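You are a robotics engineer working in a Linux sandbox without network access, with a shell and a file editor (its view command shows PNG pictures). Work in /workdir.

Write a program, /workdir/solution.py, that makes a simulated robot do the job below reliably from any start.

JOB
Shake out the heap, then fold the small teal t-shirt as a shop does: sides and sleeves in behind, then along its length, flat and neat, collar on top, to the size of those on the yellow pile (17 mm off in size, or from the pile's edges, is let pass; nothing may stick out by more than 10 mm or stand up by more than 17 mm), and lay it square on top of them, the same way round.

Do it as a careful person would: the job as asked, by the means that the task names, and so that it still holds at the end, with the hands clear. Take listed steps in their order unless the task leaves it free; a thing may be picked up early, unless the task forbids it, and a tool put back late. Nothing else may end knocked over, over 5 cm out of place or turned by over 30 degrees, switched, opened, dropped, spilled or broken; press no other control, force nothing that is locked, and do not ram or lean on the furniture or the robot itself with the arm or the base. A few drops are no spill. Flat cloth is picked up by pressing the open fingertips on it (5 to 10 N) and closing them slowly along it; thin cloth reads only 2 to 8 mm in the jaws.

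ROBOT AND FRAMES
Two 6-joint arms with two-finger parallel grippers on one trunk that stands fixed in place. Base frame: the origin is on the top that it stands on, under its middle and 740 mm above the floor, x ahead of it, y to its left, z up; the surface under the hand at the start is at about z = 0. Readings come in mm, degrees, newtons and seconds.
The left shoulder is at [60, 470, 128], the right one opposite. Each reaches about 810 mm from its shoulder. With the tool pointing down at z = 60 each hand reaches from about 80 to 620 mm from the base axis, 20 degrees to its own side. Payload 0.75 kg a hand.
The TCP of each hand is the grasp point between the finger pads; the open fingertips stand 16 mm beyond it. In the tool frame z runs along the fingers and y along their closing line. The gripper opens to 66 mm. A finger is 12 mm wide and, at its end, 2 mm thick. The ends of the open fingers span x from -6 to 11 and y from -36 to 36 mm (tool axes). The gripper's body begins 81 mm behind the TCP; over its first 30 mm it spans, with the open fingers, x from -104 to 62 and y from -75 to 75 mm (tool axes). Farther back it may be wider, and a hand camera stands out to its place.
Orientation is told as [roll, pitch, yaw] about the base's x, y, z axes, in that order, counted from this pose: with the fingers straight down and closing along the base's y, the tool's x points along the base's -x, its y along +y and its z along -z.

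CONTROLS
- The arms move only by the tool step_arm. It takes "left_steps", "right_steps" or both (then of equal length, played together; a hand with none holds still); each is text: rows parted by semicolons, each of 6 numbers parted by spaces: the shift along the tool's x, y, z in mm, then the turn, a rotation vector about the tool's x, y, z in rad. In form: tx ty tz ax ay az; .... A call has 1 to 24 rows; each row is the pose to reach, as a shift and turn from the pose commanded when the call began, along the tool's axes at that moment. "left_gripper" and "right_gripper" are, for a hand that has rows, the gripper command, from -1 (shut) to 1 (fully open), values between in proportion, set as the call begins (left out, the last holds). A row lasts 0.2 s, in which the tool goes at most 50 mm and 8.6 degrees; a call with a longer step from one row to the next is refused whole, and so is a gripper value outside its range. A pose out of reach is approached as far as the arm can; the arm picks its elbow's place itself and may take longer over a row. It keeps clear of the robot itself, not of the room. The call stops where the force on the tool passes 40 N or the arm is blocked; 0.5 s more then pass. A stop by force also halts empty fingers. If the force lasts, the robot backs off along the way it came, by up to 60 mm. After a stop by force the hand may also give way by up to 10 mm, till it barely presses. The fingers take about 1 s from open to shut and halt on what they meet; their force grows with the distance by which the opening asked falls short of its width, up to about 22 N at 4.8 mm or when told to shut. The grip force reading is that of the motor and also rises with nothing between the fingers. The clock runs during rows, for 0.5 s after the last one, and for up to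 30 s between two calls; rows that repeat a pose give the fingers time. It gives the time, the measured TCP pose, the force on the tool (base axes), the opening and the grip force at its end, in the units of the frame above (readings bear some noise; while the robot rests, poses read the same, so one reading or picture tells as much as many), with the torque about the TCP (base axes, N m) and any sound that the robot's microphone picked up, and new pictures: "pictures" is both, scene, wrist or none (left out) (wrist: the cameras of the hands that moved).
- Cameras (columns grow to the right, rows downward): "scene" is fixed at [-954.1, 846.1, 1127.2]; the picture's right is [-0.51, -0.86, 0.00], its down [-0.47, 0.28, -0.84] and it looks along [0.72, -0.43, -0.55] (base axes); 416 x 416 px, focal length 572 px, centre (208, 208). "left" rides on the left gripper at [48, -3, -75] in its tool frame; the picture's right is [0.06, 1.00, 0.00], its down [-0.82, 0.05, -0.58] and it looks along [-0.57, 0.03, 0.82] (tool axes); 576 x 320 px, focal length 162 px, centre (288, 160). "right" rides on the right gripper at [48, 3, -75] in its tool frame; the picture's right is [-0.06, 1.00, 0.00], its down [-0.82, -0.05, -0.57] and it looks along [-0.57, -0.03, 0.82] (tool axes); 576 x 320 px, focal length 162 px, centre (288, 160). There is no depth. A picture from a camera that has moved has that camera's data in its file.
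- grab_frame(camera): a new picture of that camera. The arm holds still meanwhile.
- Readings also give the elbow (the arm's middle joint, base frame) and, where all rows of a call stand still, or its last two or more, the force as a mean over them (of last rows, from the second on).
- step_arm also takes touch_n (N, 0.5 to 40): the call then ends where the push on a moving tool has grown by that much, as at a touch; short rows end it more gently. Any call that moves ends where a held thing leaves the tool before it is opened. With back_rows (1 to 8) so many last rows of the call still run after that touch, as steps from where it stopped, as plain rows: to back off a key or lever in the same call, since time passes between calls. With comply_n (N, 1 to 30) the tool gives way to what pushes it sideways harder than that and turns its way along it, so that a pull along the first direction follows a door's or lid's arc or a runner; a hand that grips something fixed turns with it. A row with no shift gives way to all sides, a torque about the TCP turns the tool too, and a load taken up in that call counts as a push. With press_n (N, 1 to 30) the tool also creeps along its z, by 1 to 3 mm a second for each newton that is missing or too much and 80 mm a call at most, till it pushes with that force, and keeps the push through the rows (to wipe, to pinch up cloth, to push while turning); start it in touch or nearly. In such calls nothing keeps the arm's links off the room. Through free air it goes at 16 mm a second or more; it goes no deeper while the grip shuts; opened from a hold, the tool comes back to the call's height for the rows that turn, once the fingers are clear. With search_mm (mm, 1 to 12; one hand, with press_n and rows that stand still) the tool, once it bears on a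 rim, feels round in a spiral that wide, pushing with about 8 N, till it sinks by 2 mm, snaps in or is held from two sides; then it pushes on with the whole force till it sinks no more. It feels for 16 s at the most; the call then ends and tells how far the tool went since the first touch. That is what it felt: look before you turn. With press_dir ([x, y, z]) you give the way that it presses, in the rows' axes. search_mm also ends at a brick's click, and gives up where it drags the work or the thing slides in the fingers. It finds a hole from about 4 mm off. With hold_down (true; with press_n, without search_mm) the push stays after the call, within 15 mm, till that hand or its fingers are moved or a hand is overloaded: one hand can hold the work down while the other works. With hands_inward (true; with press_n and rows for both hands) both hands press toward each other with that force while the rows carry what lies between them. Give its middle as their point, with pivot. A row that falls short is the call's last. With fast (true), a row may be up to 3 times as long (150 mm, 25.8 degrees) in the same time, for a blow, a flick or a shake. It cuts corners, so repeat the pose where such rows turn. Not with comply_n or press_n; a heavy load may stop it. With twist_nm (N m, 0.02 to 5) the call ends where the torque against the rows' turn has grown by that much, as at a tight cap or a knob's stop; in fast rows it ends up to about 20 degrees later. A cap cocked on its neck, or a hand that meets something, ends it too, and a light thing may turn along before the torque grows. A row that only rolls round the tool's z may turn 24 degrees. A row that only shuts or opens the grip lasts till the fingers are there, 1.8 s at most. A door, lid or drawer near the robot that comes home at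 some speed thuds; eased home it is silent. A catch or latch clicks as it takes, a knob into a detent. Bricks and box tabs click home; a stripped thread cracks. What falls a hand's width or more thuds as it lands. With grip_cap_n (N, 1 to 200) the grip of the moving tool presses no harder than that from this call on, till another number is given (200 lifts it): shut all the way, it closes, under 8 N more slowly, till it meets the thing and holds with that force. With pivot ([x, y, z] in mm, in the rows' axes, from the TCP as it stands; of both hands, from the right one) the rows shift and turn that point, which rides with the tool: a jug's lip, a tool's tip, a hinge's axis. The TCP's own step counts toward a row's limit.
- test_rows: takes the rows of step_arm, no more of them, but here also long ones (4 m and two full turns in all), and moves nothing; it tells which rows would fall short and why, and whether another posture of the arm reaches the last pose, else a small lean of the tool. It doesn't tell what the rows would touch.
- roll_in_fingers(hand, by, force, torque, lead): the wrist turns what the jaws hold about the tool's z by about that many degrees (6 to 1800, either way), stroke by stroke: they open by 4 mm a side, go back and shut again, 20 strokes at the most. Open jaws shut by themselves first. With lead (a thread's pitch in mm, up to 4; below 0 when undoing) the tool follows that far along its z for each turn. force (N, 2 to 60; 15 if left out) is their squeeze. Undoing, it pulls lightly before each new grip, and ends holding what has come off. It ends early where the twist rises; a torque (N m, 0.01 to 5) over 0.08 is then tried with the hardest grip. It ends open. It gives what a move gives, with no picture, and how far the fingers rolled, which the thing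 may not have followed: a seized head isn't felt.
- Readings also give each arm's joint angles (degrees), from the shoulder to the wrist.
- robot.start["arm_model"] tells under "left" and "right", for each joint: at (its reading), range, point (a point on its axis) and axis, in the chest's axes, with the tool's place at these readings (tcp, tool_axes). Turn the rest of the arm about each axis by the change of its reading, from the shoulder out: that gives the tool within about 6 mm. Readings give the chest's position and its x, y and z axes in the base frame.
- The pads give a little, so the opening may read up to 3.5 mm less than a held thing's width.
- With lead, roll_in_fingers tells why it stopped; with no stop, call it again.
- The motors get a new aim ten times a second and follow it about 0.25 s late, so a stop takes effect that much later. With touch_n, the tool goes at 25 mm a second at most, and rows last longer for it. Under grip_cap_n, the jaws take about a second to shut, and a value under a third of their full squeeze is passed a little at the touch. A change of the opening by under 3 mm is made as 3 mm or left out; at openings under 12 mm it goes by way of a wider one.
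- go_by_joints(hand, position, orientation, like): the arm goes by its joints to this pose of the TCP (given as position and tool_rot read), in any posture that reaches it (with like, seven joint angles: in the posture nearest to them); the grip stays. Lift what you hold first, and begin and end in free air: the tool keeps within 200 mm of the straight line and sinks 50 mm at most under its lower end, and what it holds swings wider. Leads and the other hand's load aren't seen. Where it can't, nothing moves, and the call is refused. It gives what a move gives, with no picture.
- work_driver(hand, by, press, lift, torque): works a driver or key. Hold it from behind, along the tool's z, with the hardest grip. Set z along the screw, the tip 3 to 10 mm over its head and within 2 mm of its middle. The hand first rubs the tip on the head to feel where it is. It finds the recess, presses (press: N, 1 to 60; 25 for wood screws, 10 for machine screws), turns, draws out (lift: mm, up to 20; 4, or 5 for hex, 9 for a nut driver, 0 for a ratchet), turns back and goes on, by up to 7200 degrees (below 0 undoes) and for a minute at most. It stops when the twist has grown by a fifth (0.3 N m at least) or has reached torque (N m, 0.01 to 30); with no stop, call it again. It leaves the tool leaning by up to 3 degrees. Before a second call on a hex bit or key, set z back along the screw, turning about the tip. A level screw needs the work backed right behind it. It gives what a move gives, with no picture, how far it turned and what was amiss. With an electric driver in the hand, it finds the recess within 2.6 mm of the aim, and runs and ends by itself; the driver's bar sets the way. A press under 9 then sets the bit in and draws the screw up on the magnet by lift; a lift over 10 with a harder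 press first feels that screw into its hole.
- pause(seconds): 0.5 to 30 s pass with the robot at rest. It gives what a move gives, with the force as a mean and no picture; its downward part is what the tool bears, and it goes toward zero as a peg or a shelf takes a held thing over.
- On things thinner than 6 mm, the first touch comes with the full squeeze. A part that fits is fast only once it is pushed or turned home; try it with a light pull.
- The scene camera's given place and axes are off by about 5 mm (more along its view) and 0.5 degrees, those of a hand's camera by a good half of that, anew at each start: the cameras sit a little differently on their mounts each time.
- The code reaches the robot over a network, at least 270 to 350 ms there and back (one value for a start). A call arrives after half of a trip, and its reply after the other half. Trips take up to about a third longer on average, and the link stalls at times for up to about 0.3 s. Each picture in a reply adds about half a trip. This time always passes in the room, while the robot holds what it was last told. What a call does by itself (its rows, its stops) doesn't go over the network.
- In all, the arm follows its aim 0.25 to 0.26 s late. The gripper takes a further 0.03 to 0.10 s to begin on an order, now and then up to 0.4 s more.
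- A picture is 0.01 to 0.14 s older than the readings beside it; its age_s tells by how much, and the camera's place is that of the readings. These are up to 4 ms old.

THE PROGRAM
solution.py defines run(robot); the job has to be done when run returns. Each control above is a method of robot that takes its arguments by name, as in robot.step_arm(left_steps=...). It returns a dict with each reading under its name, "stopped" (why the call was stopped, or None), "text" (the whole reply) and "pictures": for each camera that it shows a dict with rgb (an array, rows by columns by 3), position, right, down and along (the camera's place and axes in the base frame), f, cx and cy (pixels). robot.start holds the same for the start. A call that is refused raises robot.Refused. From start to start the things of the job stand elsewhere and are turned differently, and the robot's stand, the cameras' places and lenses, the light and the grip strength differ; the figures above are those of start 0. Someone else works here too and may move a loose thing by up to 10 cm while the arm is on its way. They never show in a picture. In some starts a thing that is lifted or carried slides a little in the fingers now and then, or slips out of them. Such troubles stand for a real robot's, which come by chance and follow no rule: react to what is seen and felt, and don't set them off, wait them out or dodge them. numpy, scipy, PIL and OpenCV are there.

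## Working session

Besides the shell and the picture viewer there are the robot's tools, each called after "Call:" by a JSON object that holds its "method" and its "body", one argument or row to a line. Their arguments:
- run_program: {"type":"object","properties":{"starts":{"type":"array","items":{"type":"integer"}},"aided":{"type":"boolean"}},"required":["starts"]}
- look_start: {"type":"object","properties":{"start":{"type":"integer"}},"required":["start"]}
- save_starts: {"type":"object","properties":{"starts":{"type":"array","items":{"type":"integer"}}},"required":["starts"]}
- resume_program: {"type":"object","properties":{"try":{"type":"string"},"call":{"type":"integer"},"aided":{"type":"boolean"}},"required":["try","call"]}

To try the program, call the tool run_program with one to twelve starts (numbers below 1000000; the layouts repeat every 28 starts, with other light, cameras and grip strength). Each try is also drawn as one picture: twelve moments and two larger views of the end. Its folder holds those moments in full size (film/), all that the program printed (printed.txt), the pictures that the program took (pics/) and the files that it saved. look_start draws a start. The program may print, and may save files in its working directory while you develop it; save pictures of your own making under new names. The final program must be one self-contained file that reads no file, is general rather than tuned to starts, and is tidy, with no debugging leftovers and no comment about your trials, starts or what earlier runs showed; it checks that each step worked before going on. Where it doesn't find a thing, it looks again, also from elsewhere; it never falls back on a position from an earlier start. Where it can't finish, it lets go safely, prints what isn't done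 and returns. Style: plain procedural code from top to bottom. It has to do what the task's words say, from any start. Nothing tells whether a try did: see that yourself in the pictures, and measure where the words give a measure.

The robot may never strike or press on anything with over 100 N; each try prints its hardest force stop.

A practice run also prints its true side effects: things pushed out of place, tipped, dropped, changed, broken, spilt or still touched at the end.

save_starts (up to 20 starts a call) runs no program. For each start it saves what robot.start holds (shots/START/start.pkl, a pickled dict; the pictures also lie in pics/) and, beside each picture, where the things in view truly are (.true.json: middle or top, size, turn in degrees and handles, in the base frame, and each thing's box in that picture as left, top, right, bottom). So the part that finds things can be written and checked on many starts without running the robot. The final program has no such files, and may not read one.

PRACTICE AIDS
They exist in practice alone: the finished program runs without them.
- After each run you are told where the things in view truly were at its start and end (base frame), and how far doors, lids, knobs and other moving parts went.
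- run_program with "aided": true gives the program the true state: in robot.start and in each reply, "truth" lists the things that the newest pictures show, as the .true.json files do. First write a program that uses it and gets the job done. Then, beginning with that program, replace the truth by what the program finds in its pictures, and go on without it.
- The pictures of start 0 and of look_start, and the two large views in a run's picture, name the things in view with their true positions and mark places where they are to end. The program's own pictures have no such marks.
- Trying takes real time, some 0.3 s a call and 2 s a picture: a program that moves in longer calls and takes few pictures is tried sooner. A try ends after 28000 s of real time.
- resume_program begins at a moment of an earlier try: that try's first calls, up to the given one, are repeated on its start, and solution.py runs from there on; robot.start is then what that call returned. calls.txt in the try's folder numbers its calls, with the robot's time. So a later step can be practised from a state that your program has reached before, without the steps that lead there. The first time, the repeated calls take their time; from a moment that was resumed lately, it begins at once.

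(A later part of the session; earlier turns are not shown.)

```bash
cd /workdir; ls; wc -l src/*.py; cat mk.sh; cat dev/r2.py
```

```text
__pycache__
dev
mk.sh
pics
runs
shots
solution.py
src
start0
v
  267 src/a_core.py
  234 src/b_see.py
  231 src/c_hands.py
  203 src/d_survey.py
  198 src/e_spread.py
  152 src/f_fold.py
   72 src/z_dev.py
 1357 total
#!/bin/bash
cd /workdir; cat src/[a-y]_*.py "$@" src/z_dev.py > solution.py; python -m py_compile solution.py && wc -l solution.py
def stereo_views():
    for x, y, c in ((-90, 30, Y), (60, 0, Y), (0, 90, X)):
        look_from({"right": easy_pose("right", np.r_[STATE["pile"][:2] + [x + 30, y], 210], c)}, grip=1, )
    stay(["right"], pictures="scene")

def run(robot):
    global V
    V = dict(depth=24, width=44, cants=(10, 14, 6), line=5, hem_end=32, end=26, comb=22)
    restore(robot, "025_start129", 154)
    place = np.array([154.7, 140.6, -19.1])
    stack(fold_length(survey((190, 470))["shirt"], place), place)
    stereo_views()
```

```bash
cd /workdir; cat src/a_core.py
```

```text
"""Shake out a heaped t-shirt, fold it as a shop does and lay it on the pile.

Lengths are mm, angles are degrees. A hand's pose is six numbers: x, y, z of the fingertips, how far
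the fingers lean away from the shoulder, how far they lean to the left, and the roll about them.
"""
import cv2
import numpy as np
from scipy.ndimage import map_coordinates
from scipy.optimize import least_squares

HANDS = ("left", "right")
SHOULDER = {"left": np.array([60.0, 470.0, 128.0]), "right": np.array([60.0, -470.0, 128.0])}
UPPER_ARM, FOREARM, WRIST_TO_TCP, TCP_TO_TIP = 306.0, 300.0, 199.7, 16.0
DOWN = np.diag([-1.0, 1.0, -1.0])
X, Y, Z = np.eye(3)

STATE = {}


class Unfinished(Exception):
    """A step of the job could not be done."""


# ---------------------------------------------------------------- geometry

def unit(v):
    v = np.asarray(v, float)
    return v / (np.linalg.norm(v, axis=-1, keepdims=True) + 1e-9)


def turn(vector):
    """Rotation matrix of a rotation vector in degrees."""
    return cv2.Rodrigues(np.radians(np.asarray(vector, float)))[0]


def rotation_vector(matrix):
    return np.degrees(cv2.Rodrigues(matrix)[0].ravel())


def heading(v):
    return float(np.degrees(np.arctan2(v[1], v[0])))


def toward(angle):
    return np.array([np.cos(np.radians(angle)), np.sin(np.radians(angle))])


def wrap(angle, period=360.0):
    return (angle + period / 2) % period - period / 2


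def placed(points, place):
    """Points of a flat thing's own frame in the base frame; place is x, y, heading."""
    return np.asarray(points, float) @ turn(Z * place[2])[:2, :2].T + place[:2]


def local(points, place):
    return (np.asarray(points, float) - place[:2]) @ turn(Z * place[2])[:2, :2]


def raised(points, z):
    points = np.asarray(points, float)
    return np.concatenate([points, np.full(points.shape[:-1] + (1,), float(z))], -1)


def box(length, width):
    return np.array([[1, 1], [1, -1], [-1, -1], [-1, 1]]) * [length / 2, width / 2]


# ---------------------------------------------------------------- the arms

def frame(hand, pose):
    """TCP and tool axes of a pose."""
    azimuth = heading(pose[:2] - SHOULDER[hand][:2])
    axes = turn(Z * azimuth) @ turn(-Y * pose[3]) @ turn(X * pose[4]) @ DOWN @ turn(Z * pose[5])
    return pose[:3] - TCP_TO_TIP * axes[:, 2], axes


def pose_for(hand, tip, fingers, closing, roll_near=0.0, period=180.0):
    """The pose whose fingers point along one direction and close along another."""
    tip = np.asarray(tip, float)
    d = turn(-Z * heading(tip[:2] - SHOULDER[hand][:2])) @ unit(fingers)
    pose = np.r_[tip, np.degrees(np.arctan2(d[0], -d[2])), np.degrees(np.arcsin(d[1])), 0.0]
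    axes = frame(hand, pose)[1]
    roll = np.degrees(np.arctan2(-closing @ axes[:, 0], closing @ axes[:, 1]))
    pose[5] = roll_near + wrap(roll - roll_near, period)
    return pose


def joints(hand, tcp, axes):
    """A point and the axis of each joint, and the bend of the wrist."""
    shoulder = SHOULDER[hand]
    wrist = tcp - WRIST_TO_TCP * axes[:, 2]
    span = np.linalg.norm(wrist - shoulder)
    out = unit(wrist - shoulder)
    side = unit(np.cross(Z, out))
    cos = np.clip((UPPER_ARM ** 2 + span ** 2 - FOREARM ** 2) / (2 * UPPER_ARM * span), -1, 1)
    elbow = shoulder + UPPER_ARM * (cos * out + np.sqrt(1 - cos ** 2) * np.cross(out, side))
    forearm = unit(wrist - elbow)
    pitch = np.cross(forearm, axes[:, 2])
    pitch = unit(pitch * np.sign(pitch @ side) + 0.01 * side)
    bend = np.degrees(np.arccos(np.clip(forearm @ axes[:, 2], -1, 1)))
    return [(shoulder, Z), (shoulder, side), (elbow, side), (wrist, forearm), (wrist, pitch), (tcp, axes[:, 2])], bend


def near_wall(hand, chain):
    """Whether the right elbow has swung back toward the wall."""
    return hand == "right" and (chain[2][0] - SHOULDER[hand])[:2] @ unit((chain[3][0] - SHOULDER[hand])[:2]) < -42


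def off_wall(hand, pose):
    """A pose with the fingers leant so that the elbow keeps off the wall."""
    while pose[3] > -45 and near_wall(hand, joints(hand, *frame(hand, pose))[0]):
        pose = pose - [0, 0, 0, 1, 0, 0]
    return pose


def reachable(hand, pose):
    chain, bend = joints(hand, *frame(hand, pose))
    wrist = chain[3][0] - SHOULDER[hand]
    in_front = wrist[:2] @ unit(pose[:2] - SHOULDER[hand][:2]) > 70
    return in_front and 180 < np.linalg.norm(wrist) < 580 and bend < 122 and not near_wall(hand, chain)


def eased(hand, tip, closing, fingers, roll_near, period):
    """The pose nearest to the one asked that the arm reaches with ease by leaning the fingers, or None."""
    tip = np.asarray(tip, float)
    side = unit(np.cross(Z, tip - SHOULDER[hand]))
    closing = side if closing is None else np.r_[closing, 0.0][:3]
    for lean in sorted(range(-45, 101, 3), key=abs):
        pose = pose_for(hand, tip, turn(-side * lean) @ unit(fingers), closing, roll_near, period)
        if reachable(hand, pose):
            return pose
    return None


def easy_pose(hand, tip, closing=None, fingers=-Z, roll_near=0.0, period=180.0):
    pose = eased(hand, tip, closing, fingers, roll_near, period)
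    if pose is None:
        raise Unfinished("a place lies out of the %s hand's reach" % hand)
    return pose


def shifted(hand, pose, by):
    """A pose moved elsewhere, turned as little as may be."""
    axes = frame(hand, pose)[1]
    return easy_pose(hand, pose[:3] + by, axes[:, 1], axes[:, 2], pose[5])


def joint_error(chain, offsets):
    """Rotation and shift from where the motors read the hand to where it is."""
    spin, shift = np.eye(3), np.zeros(3)
    for (point, axis), angle in zip(chain, offsets):
        step = turn(axis * angle)
        shift = shift + spin @ (point - step @ point)
        spin = spin @ step
    return spin, shift


def reading(hand, reply):
    roll, pitch, yaw = reply[hand + "_tool_rot"]
    return np.array(reply[hand + "_position"], float), turn(Z * yaw) @ turn(Y * pitch) @ turn(X * roll) @ DOWN


def where(hand):
    """The pose that a hand has got to."""
    tcp, axes = reading(hand, STATE["reply"])
    spin, shift = joint_error(joints(hand, tcp, axes)[0], STATE["offsets"][hand])
    tcp, axes = spin @ tcp + shift, spin @ axes
    return pose_for(hand, tcp + TCP_TO_TIP * axes[:, 2], axes[:, 2], axes[:, 1], STATE["pose"][hand][5], 360.0)


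def command_for(hand, pose):
    """What the motors must read for a pose. A nearly straight wrist is kept in the arm's plane."""
    goal, goal_axes = frame(hand, pose)
    share = np.clip((joints(hand, goal, goal_axes)[1] - 15) / 15, 0, 1)
    tcp, axes = goal, goal_axes
    for _ in range(3):
        spin, shift = joint_error(joints(hand, tcp, axes)[0], STATE["offsets"][hand])
        tip = spin.T @ (pose[:3] - shift)
        plain = frame(hand, np.r_[tip, pose[3:]])[1]
        axes = turn(share * rotation_vector(spin.T @ goal_axes @ plain.T)) @ plain
        tcp = tip - TCP_TO_TIP * axes[:, 2]
    return tcp, axes


def resync(hand):
    STATE["command"][hand] = reading(hand, STATE["reply"])
    STATE["pose"][hand] = where(hand)


def row_text(hand, commands):
    tcp, axes = STATE["command"][hand]
    rows = [np.r_[axes.T @ (p - tcp), np.radians(rotation_vector(axes.T @ r))] for p, r in commands]
    return ";".join(" ".join("%.5f" % v for v in row) for row in rows)


def plan(routes, step=45.0, swivel=7.5):
    """Cut the hands' routes into rows; the hands pass their waypoints together."""
    now = {hand: STATE["pose"][hand] for hand in routes}
    last = {hand: STATE["command"][hand] for hand in routes}
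    rows = {hand: [] for hand in routes}
    for i in range(max(len(route) for route in routes.values())):
        goal = {hand: np.array(route[min(i, len(route) - 1)], float) for hand, route in routes.items()}
        count = 1
        while True:
            part, excess = {}, 0.0
            for hand in routes:
                poses = [off_wall(hand, pose) for pose in np.linspace(now[hand], goal[hand], count + 1)[1:]]
                part[hand] = [(pose, command_for(hand, pose)) for pose in poses]
                chain = [last[hand]] + [command for _, command in part[hand]]
                for (p, r), (q, s) in zip(chain, chain[1:]):
                    excess = max(excess, np.linalg.norm(q - p) / step, np.linalg.norm(rotation_vector(r.T @ s)) / swivel)
            if excess <= 1:
                break
            if count > 150:
                raise Unfinished("no smooth way for the hand")
            count = max(count + 1, int(count * min(excess, 8)))
        for hand in routes:
            rows[hand] += part[hand]
            last[hand] = part[hand][-1][1]
        now = goal
    return rows


def move(routes, grip=None, step=45.0, swivel=7.5, rest=0, **options):
    """Take each hand through its waypoints. Tells whether the whole way was gone."""
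    routes = {hand: np.atleast_2d(np.array(route, float)) for hand, route in routes.items()}
    rows = plan(routes, step, swivel)
    rows = {hand: part + [part[-1]] * rest for hand, part in rows.items()}
    count = len(next(iter(rows.values())))
    for first in range(0, count, 24):
        arguments = dict(options)
        if first + 24 < count:
            arguments.pop("pictures", None)
        for hand, part in rows.items():
            arguments[hand + "_steps"] = row_text(hand, [command for _, command in part[first:first + 24]])
            if grip is not None and first == 0:
                arguments[hand + "_gripper"] = grip
        reply = STATE["reply"] = STATE["robot"].step_arm(**arguments)
        cut_short = bool(reply["stopped"]) or any("out of reach" in key for key in reply)
        for hand, part in rows.items():
            pose, (tcp, axes) = part[first:first + 24][-1]
            crept = ((reading(hand, reply)[0] - tcp) @ axes[:, 2] + 3) * axes[:, 2] * ("press_n" in options)
            STATE["pose"][hand], STATE["command"][hand] = pose + np.r_[crept, 0, 0, 0], (tcp + crept, axes)
            if cut_short:
                resync(hand)
        if cut_short:
            return False
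    return True


def jaws(width):
    """Gripper command for an opening."""
    return width / 33.0 - 1.0


def stay(hands, **options):
    return move({hand: STATE["pose"][hand] for hand in hands}, **options)


def begin(robot):
    STATE.update(robot=robot, reply=robot.start, command={}, pose={hand: np.zeros(6) for hand in HANDS},
                 offsets={hand: np.zeros(6) for hand in HANDS}, mount={hand: np.zeros(6) for hand in HANDS})
    for hand in HANDS:
        resync(hand)
```

Call:
{"method": "resume_program", "body": {
  "try": "025_start129",
  "call": 154,
  "aided": true
}}

```text
start 129: the program ran to its end; ended at 538 s after 50 calls; force stops 0; side effects: none; picture: runs/030_start129/film.png
truly, at the start (base frame, mm): small teal t-shirt middle [140.0, 198.0, 37.0], its own corners (two of the hem, then the upper outer ends) [[147.0, 131.0, 1.0], [138.0, 189.0, 2.0], [247.0, 232.0, 1.0], [66.0, 143.0, 1.0]], the middle of its top edge [163.0, 241.0, 7.0], 18% lying open; washing basket middle [362.0, 511.0, 45.0], turned 171.0 degrees; folded yellow t-shirt middle [138.0, -254.0, 39.0], turned -98.0 degrees; folded yellow t-shirt middle [136.0, -257.0, 18.0], turned -100.0 degrees; right ironing board middle [135.0, -251.0, 4.0], turned -99.0 degrees
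truly, at the end (base frame, mm): small teal t-shirt middle [136.0, -267.0, 56.0], its own corners (two of the hem, then the upper outer ends) [[246.0, -154.0, 51.0], [175.0, -409.0, 1.0], [196.0, -253.0, 58.0], [149.0, -287.0, 54.0]], the middle of its top edge [250.0, -292.0, 43.0], 34% lying open; folded yellow t-shirt middle [132.0, -254.0, 39.0], turned -95.0 degrees; folded yellow t-shirt middle [130.0, -255.0, 18.0], turned -98.0 degrees; right ironing board middle [135.0, -251.0, 4.0], turned -99.0 degrees; washing basket middle [362.0, 511.0, 45.0], turned 171.0 degrees
```

```bash
cd /workdir; cat src/b_see.py src/c_hands.py
```

```text
# ---------------------------------------------------------------- pictures

PILE_SIZE, PILE_TOP = np.array([229.0, 189.0]), 50.0
BOARD_SIZE, BOARD_TOP = np.array([280.0, 240.0]), 8.0
BASKET_SIZE, BASKET_TOP = np.array([300.0, 146.0]), 90.0
FINGER_CORNERS = np.array([[9.2, -33.5, 16.0], [9.2, 33.5, 16.0]])


def colours(rgb):
    """Masks of the teal cloth, its orange print, the yellow pile and the black robot."""
    r, g, b = cv2.GaussianBlur(rgb.astype(np.float32), (0, 0), 0.8).transpose(2, 0, 1)
    teal = (g - r) / (g + r + 20) > 0.06
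    warm = (r - b) / (r + 20) > 0.55
    orange = warm & (g < 0.58 * r)
    return {"teal": teal, "orange": orange, "yellow": warm & ~orange, "dark": ~teal & (np.maximum(r, g) < 50)}


def view_of(hand, reply):
    picture = reply["pictures"][hand]
    tcp, axes = reading(hand, reply)
    view = dict(picture, hand=hand, tcp=tcp, axes=axes, chain=joints(hand, tcp, axes)[0], **colours(picture["rgb"]))
    view["eye"], view["sight"] = camera_place(view, STATE["offsets"][hand], STATE["mount"][hand])
    return view


def camera_place(view, offsets, mount):
    spin, shift = joint_error(view["chain"], offsets)
    sight = turn(view["axes"] @ mount[:3]) @ np.stack([view["right"], view["down"], view["along"]], 1)
    return spin @ (view["position"] + view["axes"] @ mount[3:]) + shift, spin @ sight


def project(view, points, place=None):
    """Pixel columns and rows of points; those behind the camera land far outside."""
    eye, sight = place or (view["eye"], view["sight"])
    d = (points - eye) @ sight
    pixels = view["f"] * d[..., :2] / np.maximum(d[..., 2:], 1.0) + [view["cx"] - 0.5, view["cy"] - 0.5]
    return np.where(d[..., 2:] > 10, np.clip(pixels, -999, 9999), -999.0)


def sample(image, pixels, outside=0.0):
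    """An image's values at a table of pixels."""
    return cv2.remap(image.astype(np.float32), pixels.astype(np.float32), None, cv2.INTER_LINEAR,
                     borderMode=cv2.BORDER_CONSTANT, borderValue=outside)


def grown(mask, size):
    return cv2.dilate(mask.astype(np.uint8), np.ones((size, size), np.uint8)) > 0


def grid(low, high, cell):
    """Table of x, y points; rows run along x."""
    return np.stack(np.meshgrid(np.arange(low[0], high[0], cell), np.arange(low[1], high[1], cell), indexing="ij"), -1)


def drawn(polygon, points):
    """Mask of a polygon on a grid."""
    cell = points[1, 0, 0] - points[0, 0, 0]
    mask = np.zeros(points.shape[:2], np.uint8)
    corners = np.round((np.asarray(polygon) - points[0, 0])[:, ::-1] / cell * 16).astype(np.int32)
    return cv2.fillPoly(mask, [corners], 1, shift=4).astype(np.float32)


def rough_pile(views):
    """Place of the pile from its colours; the print lies away from the collar."""
    points, patch = grid((-200, -600), (600, 300), 6.0), grid((-168, -168), (169, 169), 6.0)
    body, emblem = 0.0, 0.0
    for view in views:
        pixels = project(view, raised(points, PILE_TOP - 5))
        pile = view["yellow"] | view["orange"]
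        body = body + sample(np.where(pile, 1.0, np.where(view["dark"], 0.0, -0.7)), pixels)
        emblem = emblem + sample(view["orange"], pixels)
    best, place = 0.0, None
    for angle in range(-180, 180, 4):
        here = np.array([0.0, 0.0, angle])
        score = (cv2.filter2D(body, -1, drawn(placed(box(*PILE_SIZE), here), patch))
                 + cv2.filter2D(emblem, -1, drawn(placed(box(90, 130) - [50, 0], here), patch)))
        if score.max() > best:
            best, place = score.max(), np.r_[points.reshape(-1, 2)[score.argmax()], angle]
    return place if best * 36 > 0.4 * PILE_SIZE.prod() else None


def find_basket(views):
    """Place of the basket, from its bright rim and the dark line at its foot."""
    points, patch = grid((60, 260), (680, 720), 3.0), grid((-180, -180), (181, 181), 3.0)
    bright, dark = 0.0, 0.0
    for view in views:
        fine, wide = (cv2.GaussianBlur(np.log(view["rgb"].astype(np.float32).mean(2) + 8), (0, 0), blur) for blur in (0.8, 3))
        free = ~grown(view["dark"] | view["teal"], 11)
        ridges, edges = np.clip(fine - wide, -0.08, 0.08) * free, np.minimum(np.hypot(*np.gradient(fine)), 0.04) * free
        bright = bright + sample(ridges + edges / 2, project(view, raised(points, BASKET_TOP)))
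        dark = dark - sample(ridges, project(view, raised(points, 0)))
    best, place = -np.inf, None
    for angle in range(-40, 41, 2):
        outer, inner, foot = (drawn(placed(shape, np.array([0.0, 0.0, angle])), patch) for shape in
                              (box(*BASKET_SIZE + 2), box(*BASKET_SIZE - 10), box(240, 6) - [0, BASKET_SIZE[1] / 2]))
        score = cv2.filter2D(bright, -1, outer - inner) + cv2.filter2D(dark, -1, foot)
        if score.max() > best:
            best, place = score.max(), np.r_[points.reshape(-1, 2)[score.argmax()], angle]
    return place


# ---------------------------------------------------------------- calibration

def finger_corners(views):
    """Pixels of the open fingers' tips, which stay dark in all pictures of a hand."""
    bright = np.percentile([view["rgb"].mean(2) for view in views], 70, axis=0)
    bright = cv2.resize(cv2.GaussianBlur(bright.astype(np.float32), (0, 0), 0.6), None, fx=4, fy=4)
    corners = []
    for column, inward in ((232, 1), (343, -1)):
        window = bright[4 * 105:4 * 150, 4 * (column - 22):4 * (column + 22)]
        rows, columns = np.nonzero(window < np.mean(np.percentile(window, [3, 70])))
        i = np.argmax(0.6 * inward * columns - rows)
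        corners.append([column - 22 + (columns[i] - 1.5) / 4, 105 + (rows[i] - 1.5) / 4])
    return np.array(corners)


def landmarks(room):
    """Points on the edges of the board and of the table: where, along what, toward the bright side."""
    front, left, back = room[5:8]
    board = raised(placed(box(*room[3:5]), room[:3]), BOARD_TOP)
    table = raised([[front, -560], [front, left], [back, left], [back, -560]], 0.0) @ turn(Z * room[8]).T
    edges = [(board[i - 1], board[i], 30) for i in range(4)] + [(table[i], table[i + 1], 60) for i in range(3)]
    points = np.vstack([a + (b - a) * np.linspace(0.05, 0.95, n)[:, None] for a, b, n in edges])
    along = np.vstack([np.tile(unit(b - a), (n, 1)) for a, b, n in edges])
    return points, along, np.cross(along, Z), np.repeat(np.arange(7), [n for _, _, n in edges])


def edge_strengths(view, points, along, inward, offsets):
    """How much brighter the picture gets across each edge point, at some pixel offsets."""
    if "shade" not in view:
        view["shade"] = np.log(cv2.GaussianBlur(view["rgb"][..., 2].astype(np.float32), (0, 0), 0.7) + 8)
        view["busy"] = grown(view["teal"] | view["yellow"] | view["orange"] | view["dark"], 5)
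    pixels = project(view, points)
    tangent = unit(project(view, points + along) - pixels)
    normal = tangent[:, ::-1] * [-1, 1]
    normal *= np.sign(((project(view, points + inward) - pixels) * normal).sum(1))[:, None]
    line = pixels[:, None] + offsets[None, :, None] * normal[:, None]
    strength = sum(sample(view["shade"], line + (normal + k * tangent)[:, None], np.nan)
                   - sample(view["shade"], line + (k * tangent - normal)[:, None], np.nan) for k in (-2, 0, 2)) / 3
    strength[(sample(view["busy"], line, 1.0) > 0) | np.isnan(strength)] = -1
    return pixels, normal, strength


def edge_matches(view, room, reach, edges):
    points, along, inward, edge = landmarks(room)
    offsets = np.arange(-reach, reach + 0.1, 0.5)
    pixels, normal, strength = edge_strengths(view, points, along, inward, offsets)
    peak = np.clip(strength.argmax(1), 1, len(offsets) - 2)
    before, top, after = (strength[np.arange(len(peak)), peak + k] for k in (-1, 0, 1))
    good = (top > 0.04) & (top >= before) & (top >= after) & (np.minimum(before, after) > 0) & (edge < edges)
    good &= strength[:, len(offsets) // 2] > -1
    shift = offsets[peak] + 0.25 * (before - after) / np.minimum(before - 2 * top + after, -1e-6)
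    return np.nonzero(good)[0], (pixels + shift[:, None] * normal)[good], normal[good]


def scan_table(views, room):
    """Put the table's edges where the pictures agree on them."""
    for k, values in ((5, np.arange(-260, 20, 5)), (6, np.arange(540, 760, 5)), (7, np.arange(620, 900, 5))):
        scores = []
        for value in values:
            room[k] = value
            points, along, inward, edge = landmarks(room)
            mine = edge == k - 1
            scores.append(sum(np.clip(edge_strengths(view, points[mine], along[mine], inward[mine],
                                                     np.arange(-2.0, 3))[2].max(1), 0, 0.2).sum() for view in views))
        room[k] = values[np.argmax(np.convolve(scores, [1, 2, 3, 2, 1], "same"))]


def on_plane(view, pixels, height, place=None):
    """Where the rays through some pixels meet a level plane."""
    eye, sight = place or (view["eye"], view["sight"])
    rays = raised((pixels - [view["cx"] - 0.5, view["cy"] - 0.5]) / view["f"], 1.0) @ sight.T
    return (eye + rays * (height - eye[2]) / np.minimum(rays[:, 2:], -0.01))[:, :2]


def pile_rim(view, pile):
    """Some pixels on the rim of the yellow pile."""
    yellow = cv2.morphologyEx(view["yellow"].astype(np.uint8), cv2.MORPH_OPEN, np.ones((3, 3))) > 0
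    pixels = np.argwhere(yellow & grown(~yellow & ~view["orange"], 3))[::6, ::-1]
    return pixels[np.linalg.norm(on_plane(view, pixels, 35) - pile[:2], axis=1) < 260]


def calibrate(views, pile):
    """Find the joints' offsets and the cameras' mounts that make all pictures agree. Tells whether they do.

    First the yellow cloth is brought within the pile's outline, then the edges are matched ever more closely.
    """
    tips = {hand: finger_corners([view for view in views if view["hand"] == hand]) for hand in HANDS}
    rims = [pile_rim(view, pile) for view in views]
    prior = np.r_[np.zeros(24), pile, BOARD_SIZE, -100, 625, 750, 0]
    spread = np.r_[np.tile([1.3, 0.8, 1.0, 2.5, 1.8, 2.5, 0.3, 0.3, 0.3, 3, 3, 3], 2), 40, 40, 8, 1, 1, 200, 200, 200, 0.3]
    value = prior.copy()

    def place_of(view, value):
        mine = value[12 * HANDS.index(view["hand"]):][:12]
        return camera_place(view, mine[:6], mine[6:])

    def misfit(value, matches):
        if matches:
            points = landmarks(value[24:])[0]
            parts = [((project(view, points[index], place_of(view, value)) - pixels) * normal).sum(1)
                     for view, (index, pixels, normal) in zip(views, matches)]
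        else:
            spots = np.vstack([on_plane(view, pixels, 35, place_of(view, value)) for view, pixels in zip(views, rims)])
            parts = [np.maximum(np.abs(local(spots, value[24:27])) - PILE_SIZE / 2 + 8, 0).ravel()]
        for k, hand in enumerate(HANDS):
            view = next(view for view in views if view["hand"] == hand)
            place = camera_place(view, np.zeros(6), value[12 * k + 6:12 * k + 12])
            parts.append((project(view, view["tcp"] + FINGER_CORNERS @ view["axes"].T, place) - tips[hand]).ravel())
        return np.concatenate(parts)

    for stage, reach in enumerate((90, 40, 14, 8, 14, 8, 5, 3, 2.5)):
        if stage == 4:
            scan_table(views, value[24:])
        matches = [edge_matches(view, value[24:], reach, 4 if stage < 4 else 7) for view in views if stage > 1]
        for _ in range(3):
            error = misfit(value, matches)
            slope = np.stack([(misfit(value + 1e-3 * spread * e, matches) - error) * 1e3 for e in np.eye(len(value))], 1)
            weight = 1 / (1 + (5 * error / reach) ** 2) / np.clip(reach / 2, 1.5, 10) ** 2
            weight[-8:] = 2 / (1 + (error[-8:] / 4) ** 2)
            value -= spread * np.linalg.solve(slope.T @ (slope * weight[:, None]) + np.eye(len(value)),
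                                              slope.T @ (weight * error) + (value - prior) / spread)
        for view in views:
            view["eye"], view["sight"] = place_of(view, value)
    owners = np.repeat([view["hand"] for view in views], [len(match[0]) for match in matches])
    if min(np.sum(np.abs(error[:-8][owners == hand]) < 1) for hand in HANDS) < 24 * len(views):
        for view in views:
            view["eye"], view["sight"] = place_of(view, prior)
        return False
    for k, hand in enumerate(HANDS):
        STATE["offsets"][hand], STATE["mount"][hand] = value[12 * k:12 * k + 6], value[12 * k + 6:12 * k + 12]
    say("room", value[24:])
    return True

# ---------------------------------------------------------------- handling cloth

PARK = {"left": [330, 400, 280, 0, 0, 0], "right": [330, -300, 280, 0, 0, 0]}
OWN_SIDE = {"left": 1, "right": -1}
HAND_BALLS = np.array([[0, 52, -95, 25], [0, -52, -95, 25], [-80, 0, -105, 28], [45, 0, -90, 22],
                       [0, 25, -45, 20], [0, -25, -45, 20]])
MAST_BALLS = np.vstack([np.linspace([0, 0, 100, 18], [-160, 0, 570, 18], 16), [[0, 0, 20, 50], [0, 0, 60, 38]]])


class Setback(Exception):
    """A step went wrong in a way that a fresh try may mend."""


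def balls(hand, pose):
    """An arm as balls: x, y, z, radius."""
    tcp, axes = frame(hand, pose)
    chain = joints(hand, tcp, axes)[0]
    links = np.vstack([np.linspace(chain[2][0], chain[3][0], 8), np.linspace(chain[3][0], tcp - 100 * axes[:, 2], 4)])
    return np.vstack([np.c_[links, np.full(12, 36)], np.c_[tcp + HAND_BALLS[:, :3] @ axes.T, HAND_BALLS[:, 3]]])


def gap(a, b):
    return (np.linalg.norm(a[:, None, :3] - b[None, :, :3], axis=-1) - a[:, None, 3] - b[None, :, 3]).min()


def room_gap(arm):
    """How far an arm stays from the mast, the table, the pile and the basket."""
    over_pile = (np.abs(local(arm[:, :2], STATE["pile"])) < PILE_SIZE / 2 + arm[:, 3:]).all(1)
    over_basket = local(arm[:, :2], STATE["basket"])[:, 1] + arm[:, 3] > -BASKET_SIZE[1] / 2 - 15
    ground = np.where(over_basket, BASKET_TOP, np.where(over_pile, PILE_TOP, 0.0))
    return min(gap(arm, MAST_BALLS) - 15, (arm[:, 2] - arm[:, 3] - ground).min())


def pinch_choices(hand, grip, scoop, slack):
    """Poses that can pinch at a grip, each with its cost and its balls, the best first.

    The finger outside the cloth's edge should be the lower one, so that it gets all layers.
    Close to its shoulder an arm is too stiff to press gently.
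    """
    if np.linalg.norm(grip["point"] - SHOULDER[hand][:2]) < 235:
        return []
    swing = [heading(grip.get(key, grip["point"]) - SHOULDER[hand][:2]) for key in ("point", "end")]
    choices, spin = [], grip.get("spin", 0) + swing[0] - swing[1]
    for swivel in np.unique([0, -slack, slack, -slack / 2, slack / 2]):
        inward = np.r_[toward(heading(grip["inward"]) + swivel), 0]
        for sense in grip.get("senses", (1, -1)):
            for lean in range(-45, 46, 9):
                for cant in grip.get("cants", scoop + np.array([0, 8, -6, 16, 24, -14])):
                    fingers = turn(inward * lean) @ turn(np.cross(inward, Z) * cant) @ -Z
                    pose = pose_for(hand, np.r_[grip["point"] - 10 * inward[:2], 0], fingers, sense * inward, 0.0, 360.0)
                    rolls = np.abs([pose[5], pose[5] - spin])
                    if rolls.max() < 155 and reachable(hand, pose) and joints(hand, *frame(hand, pose))[1] > 24:
                        arm = balls(hand, pose)
                        cost = abs(swivel) / 10 + (lean / 20) ** 2 + abs(cant - scoop) / 8 + 5 * (cant < -2) + rolls.mean() / 100
                        if room_gap(arm) > 8:
                            choices.append((cost, pose, arm))
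    return sorted(choices, key=lambda choice: choice[0])


def pinch_poses(grips, scoop=6, slack=15):
    """Poses for the grips of one or two hands that keep them apart, or None."""
    choices = [pinch_choices(hand, grip, scoop, slack)[:80] for hand, grip in grips.items()]
    if len(choices) == 1:
        teams = [(choice,) for choice in choices[0]]
    else:
        teams = sorted(((a, b) for a in choices[0] for b in choices[1]), key=lambda team: team[0][0] + team[1][0])
    for team in teams:
        if len(team) == 1 or gap(team[0][2], team[1][2]) > 20:
            return {hand: choice[1] for hand, choice in zip(grips, team)}
    return None


def holding(hand):
    return 0.6 < STATE["reply"][hand + "_opening"] < 19


def go(routes, **options):
    """A move through free air."""
    if not move(routes, **options):
        raise Setback("a hand was stopped on its way")


def carry(routes, **options):
    """A move with cloth in the hands."""
    if not (move(routes, **options) and all(holding(hand) for hand in routes)):
        raise Setback("the cloth slipped from a hand")


def nip(grips, poses, width, thickness):
    """Press the open fingers on the cloth and shut them, the outer one sweeping the edge up to the inner one.

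    The soft arms stick on the table, so they are first pushed until the fingers slide.
    """
    starts, sweeps, inward = {}, {}, {hand: np.r_[grip["inward"], 0, 0, 0, 0] for hand, grip in grips.items()}
    for hand, grip in grips.items():
        closing = frame(hand, poses[hand])[1][:, 1] * width / 2
        sweeps[hand] = np.r_[closing[:2] * np.sign(closing[:2] @ grip["inward"]), min(0, 1 - abs(closing[2])), 0, 0, 0]
        starts[hand] = np.r_[grip["point"] - sweeps[hand][:2], abs(closing[2]), poses[hand][3:]]
    near = {hand: shifted(hand, start - 5 * inward[hand], 30 * Z) for hand, start in starts.items()}
    move(near, grip=jaws(width), step=30, rest=1)
    lag = {hand: np.clip(near[hand][:3] - where(hand)[:3], -25, 25) for hand in grips}
    move({hand: start - 4 * inward[hand] + np.r_[lag[hand] + 3 * Z, 0, 0, 0] for hand, start in starts.items()}, step=16, rest=1)
    for k in range(4):
        now = {hand: where(hand) for hand in grips}
        short = {hand: (starts[hand] - now[hand]) @ inward[hand] for hand in grips}
        if k and max(short.values()) < 2.5 and max(heights[hand] - now[hand][2] for hand in grips) < 5:
            break
        heights = {hand: now[hand][2] for hand in grips}
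        for hand in grips:
            grips[hand].setdefault("held", now[hand][:2] + sweeps[hand][:2])
        move({hand: STATE["pose"][hand] + inward[hand] * np.clip((1 + 0.7 * k) * short[hand], 0, 8) for hand in grips}, press_n=6, rest=2)
    if thickness > 3:
        move({hand: STATE["pose"][hand] + sweeps[hand] / 2 for hand in grips}, grip=jaws(width / 2), press_n=8, step=7, rest=1)
        sweeps = {hand: sweep / 2 for hand, sweep in sweeps.items()}
    move({hand: STATE["pose"][hand] + sweeps[hand] for hand in grips}, grip=-1, press_n=6, step=7, rest=3)


def pinch(options, width=38, scoop=6, slack=15, thickness=1):
    """Pinch the cloth at the first set of grips that the hands can get at; a hand that misses tries farther in.

    A grip is the point where the fingers are to meet and the way from the cloth's edge inward.
    """
    for grips in options:
        poses = pinch_poses(grips, scoop, slack)
        if poses:
            break
    else:
        raise Setback("the hands cannot get at the cloth")
    idle = {hand: PARK[hand] for hand in HANDS if hand not in grips and not holding(hand)}
    go({hand: shifted(hand, pose, Z * 130) for hand, pose in poses.items()} | idle, grip=jaws(width))
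    nip(grips, poses, width, thickness)
    missed = {hand: grip for hand, grip in grips.items() if not holding(hand)}
    if missed:
        say("MISSED", *missed)
        for grip in missed.values():
            grip["point"] = grip.pop("held") + 14 * grip["inward"]
        go({hand: shifted(hand, where(hand), 25 * Z) for hand in missed})
        nip(missed, poses, width + 12, thickness)
    if not all(holding(hand) for hand in grips):
        raise Setback("the fingers caught no cloth")
    return grips


def settle(goals):
    """Make up for the lag of the soft joints, so that the hands come to rest where they should."""
    for _ in range(2):
        errors = {hand: goal[:3] - where(hand)[:3] for hand, goal in goals.items()}
        if np.abs(list(errors.values())).max() > 3:
            carry({hand: STATE["pose"][hand] + np.r_[np.clip(0.8 * error, -10, 10), 0, 0, 0] for hand, error in errors.items()}, rest=1)


def let_go(ways):
    """Open the fingers a little, comb the held edge down by drawing each hand its way, and lift the hands."""
    stay(ways, grip=jaws(22), rest=1)
    go({hand: shifted(hand, STATE["pose"][hand], np.r_[way, 9]) for hand, way in ways.items()}, step=14)
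    go({hand: shifted(hand, STATE["pose"][hand], Z * 125) for hand in ways})


def pair_poses(station, width, spreads, back):
    """Poses of two hands side by side that lean apart and back, and how clear they keep."""
    facing, poses = toward(station[3]), {}
    for (hand, side), spread in zip(OWN_SIDE.items(), spreads):
        outward = side * toward(station[3] + 90)
        fingers = np.r_[-np.tan(np.radians(spread)) * outward - np.tan(np.radians(back)) * facing, -1]
        poses[hand] = eased(hand, np.r_[station[:2] + outward * width / 2, station[2]], side * facing, fingers,
                            side * 20 - station[3], 360.0)
        if poses[hand] is None:
            return None, -1.0
    arms = [balls(hand, pose) for hand, pose in poses.items()]
    return poses, min(gap(*arms), gap(np.vstack(arms), MAST_BALLS) - 10)


def pair(stations, width):
    """Routes for two hands side by side; a station is x, y, z of their middle and the way they face."""
    best, routes = 0.0, None
    for left, right, back in sorted(np.ndindex(9, 4, 4), key=lambda leans: np.linalg.norm(np.multiply(leans, [1, 1, 2]))):
        poses, least = [], np.inf
        for station in np.array(stations, float):
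            found, clearance = pair_poses(station, width, (8 * left, 8 * right), 12 * back)
            poses, least = poses + [found], min(least, clearance)
            if least <= best:
                break
        if least > best:
            best, routes = least, {hand: [pose[hand] for pose in poses] for hand in HANDS}
        if best > 20:
            break
    if routes is None:
        raise Unfinished("the hands cannot carry the shirt there together")
    return routes


def pair_freely(stations, width):
    """Routes for two hands side by side that lean no more than each station needs."""
    routes = [pair([station], width) for station in stations]
    return {hand: [route[hand][0] for route in routes] for hand in HANDS}


def shake(routes):
    """Jerk the hands up and down between two poses each, and end at the first."""
    carry({hand: route[0] for hand, route in routes.items()})
    carry({hand: [low, low, high, high] * 3 for hand, (high, low) in routes.items()}, fast=True, step=100, swivel=22, rest=2)


def pair_grips(points, inward):
    """Grips for two hands side by side, the left at the first point."""
    ahead = np.sign(toward(heading(points[0] - points[1]) - 90) @ inward)
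    return {hand: {"point": point, "inward": inward, "senses": [OWN_SIDE[hand] * ahead]} for hand, point in zip(HANDS, points)}


def held_at():
    """The middle between the hands, how far apart they are and the way they face."""
    left, right = (where(hand)[:2] for hand in HANDS)
    return (left + right) / 2, np.linalg.norm(left - right), wrap(heading(left - right) - 90)


def put_down():
    """Lower whatever the hands still hold to the free part of the table, let go and draw back."""
    held = [hand for hand in HANDS if holding(hand)]
    for hand in HANDS:
        if hand not in held:
            move({hand: STATE["pose"][hand]}, grip=jaws(30))
            move({hand: [shifted(hand, STATE["pose"][hand], Z * max(0, 160 - STATE["pose"][hand][2])), PARK[hand]]})
    if len(held) == 2:
        move(pair([(330, 110, max(where("left")[2], 200), 0), (400, 110, 35, 0)], held_at()[1]))
    elif held:
        hand, height = held[0], max(where(held[0])[2], 200)
        move({hand: [easy_pose(hand, [330, 100, z], roll_near=STATE["pose"][hand][5] / 3) for z in (height, 50)]})
    if held:
        stay(held, grip=jaws(30), rest=1)
        move({hand: shifted(hand, STATE["pose"][hand], Z * 150) for hand in held})
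```

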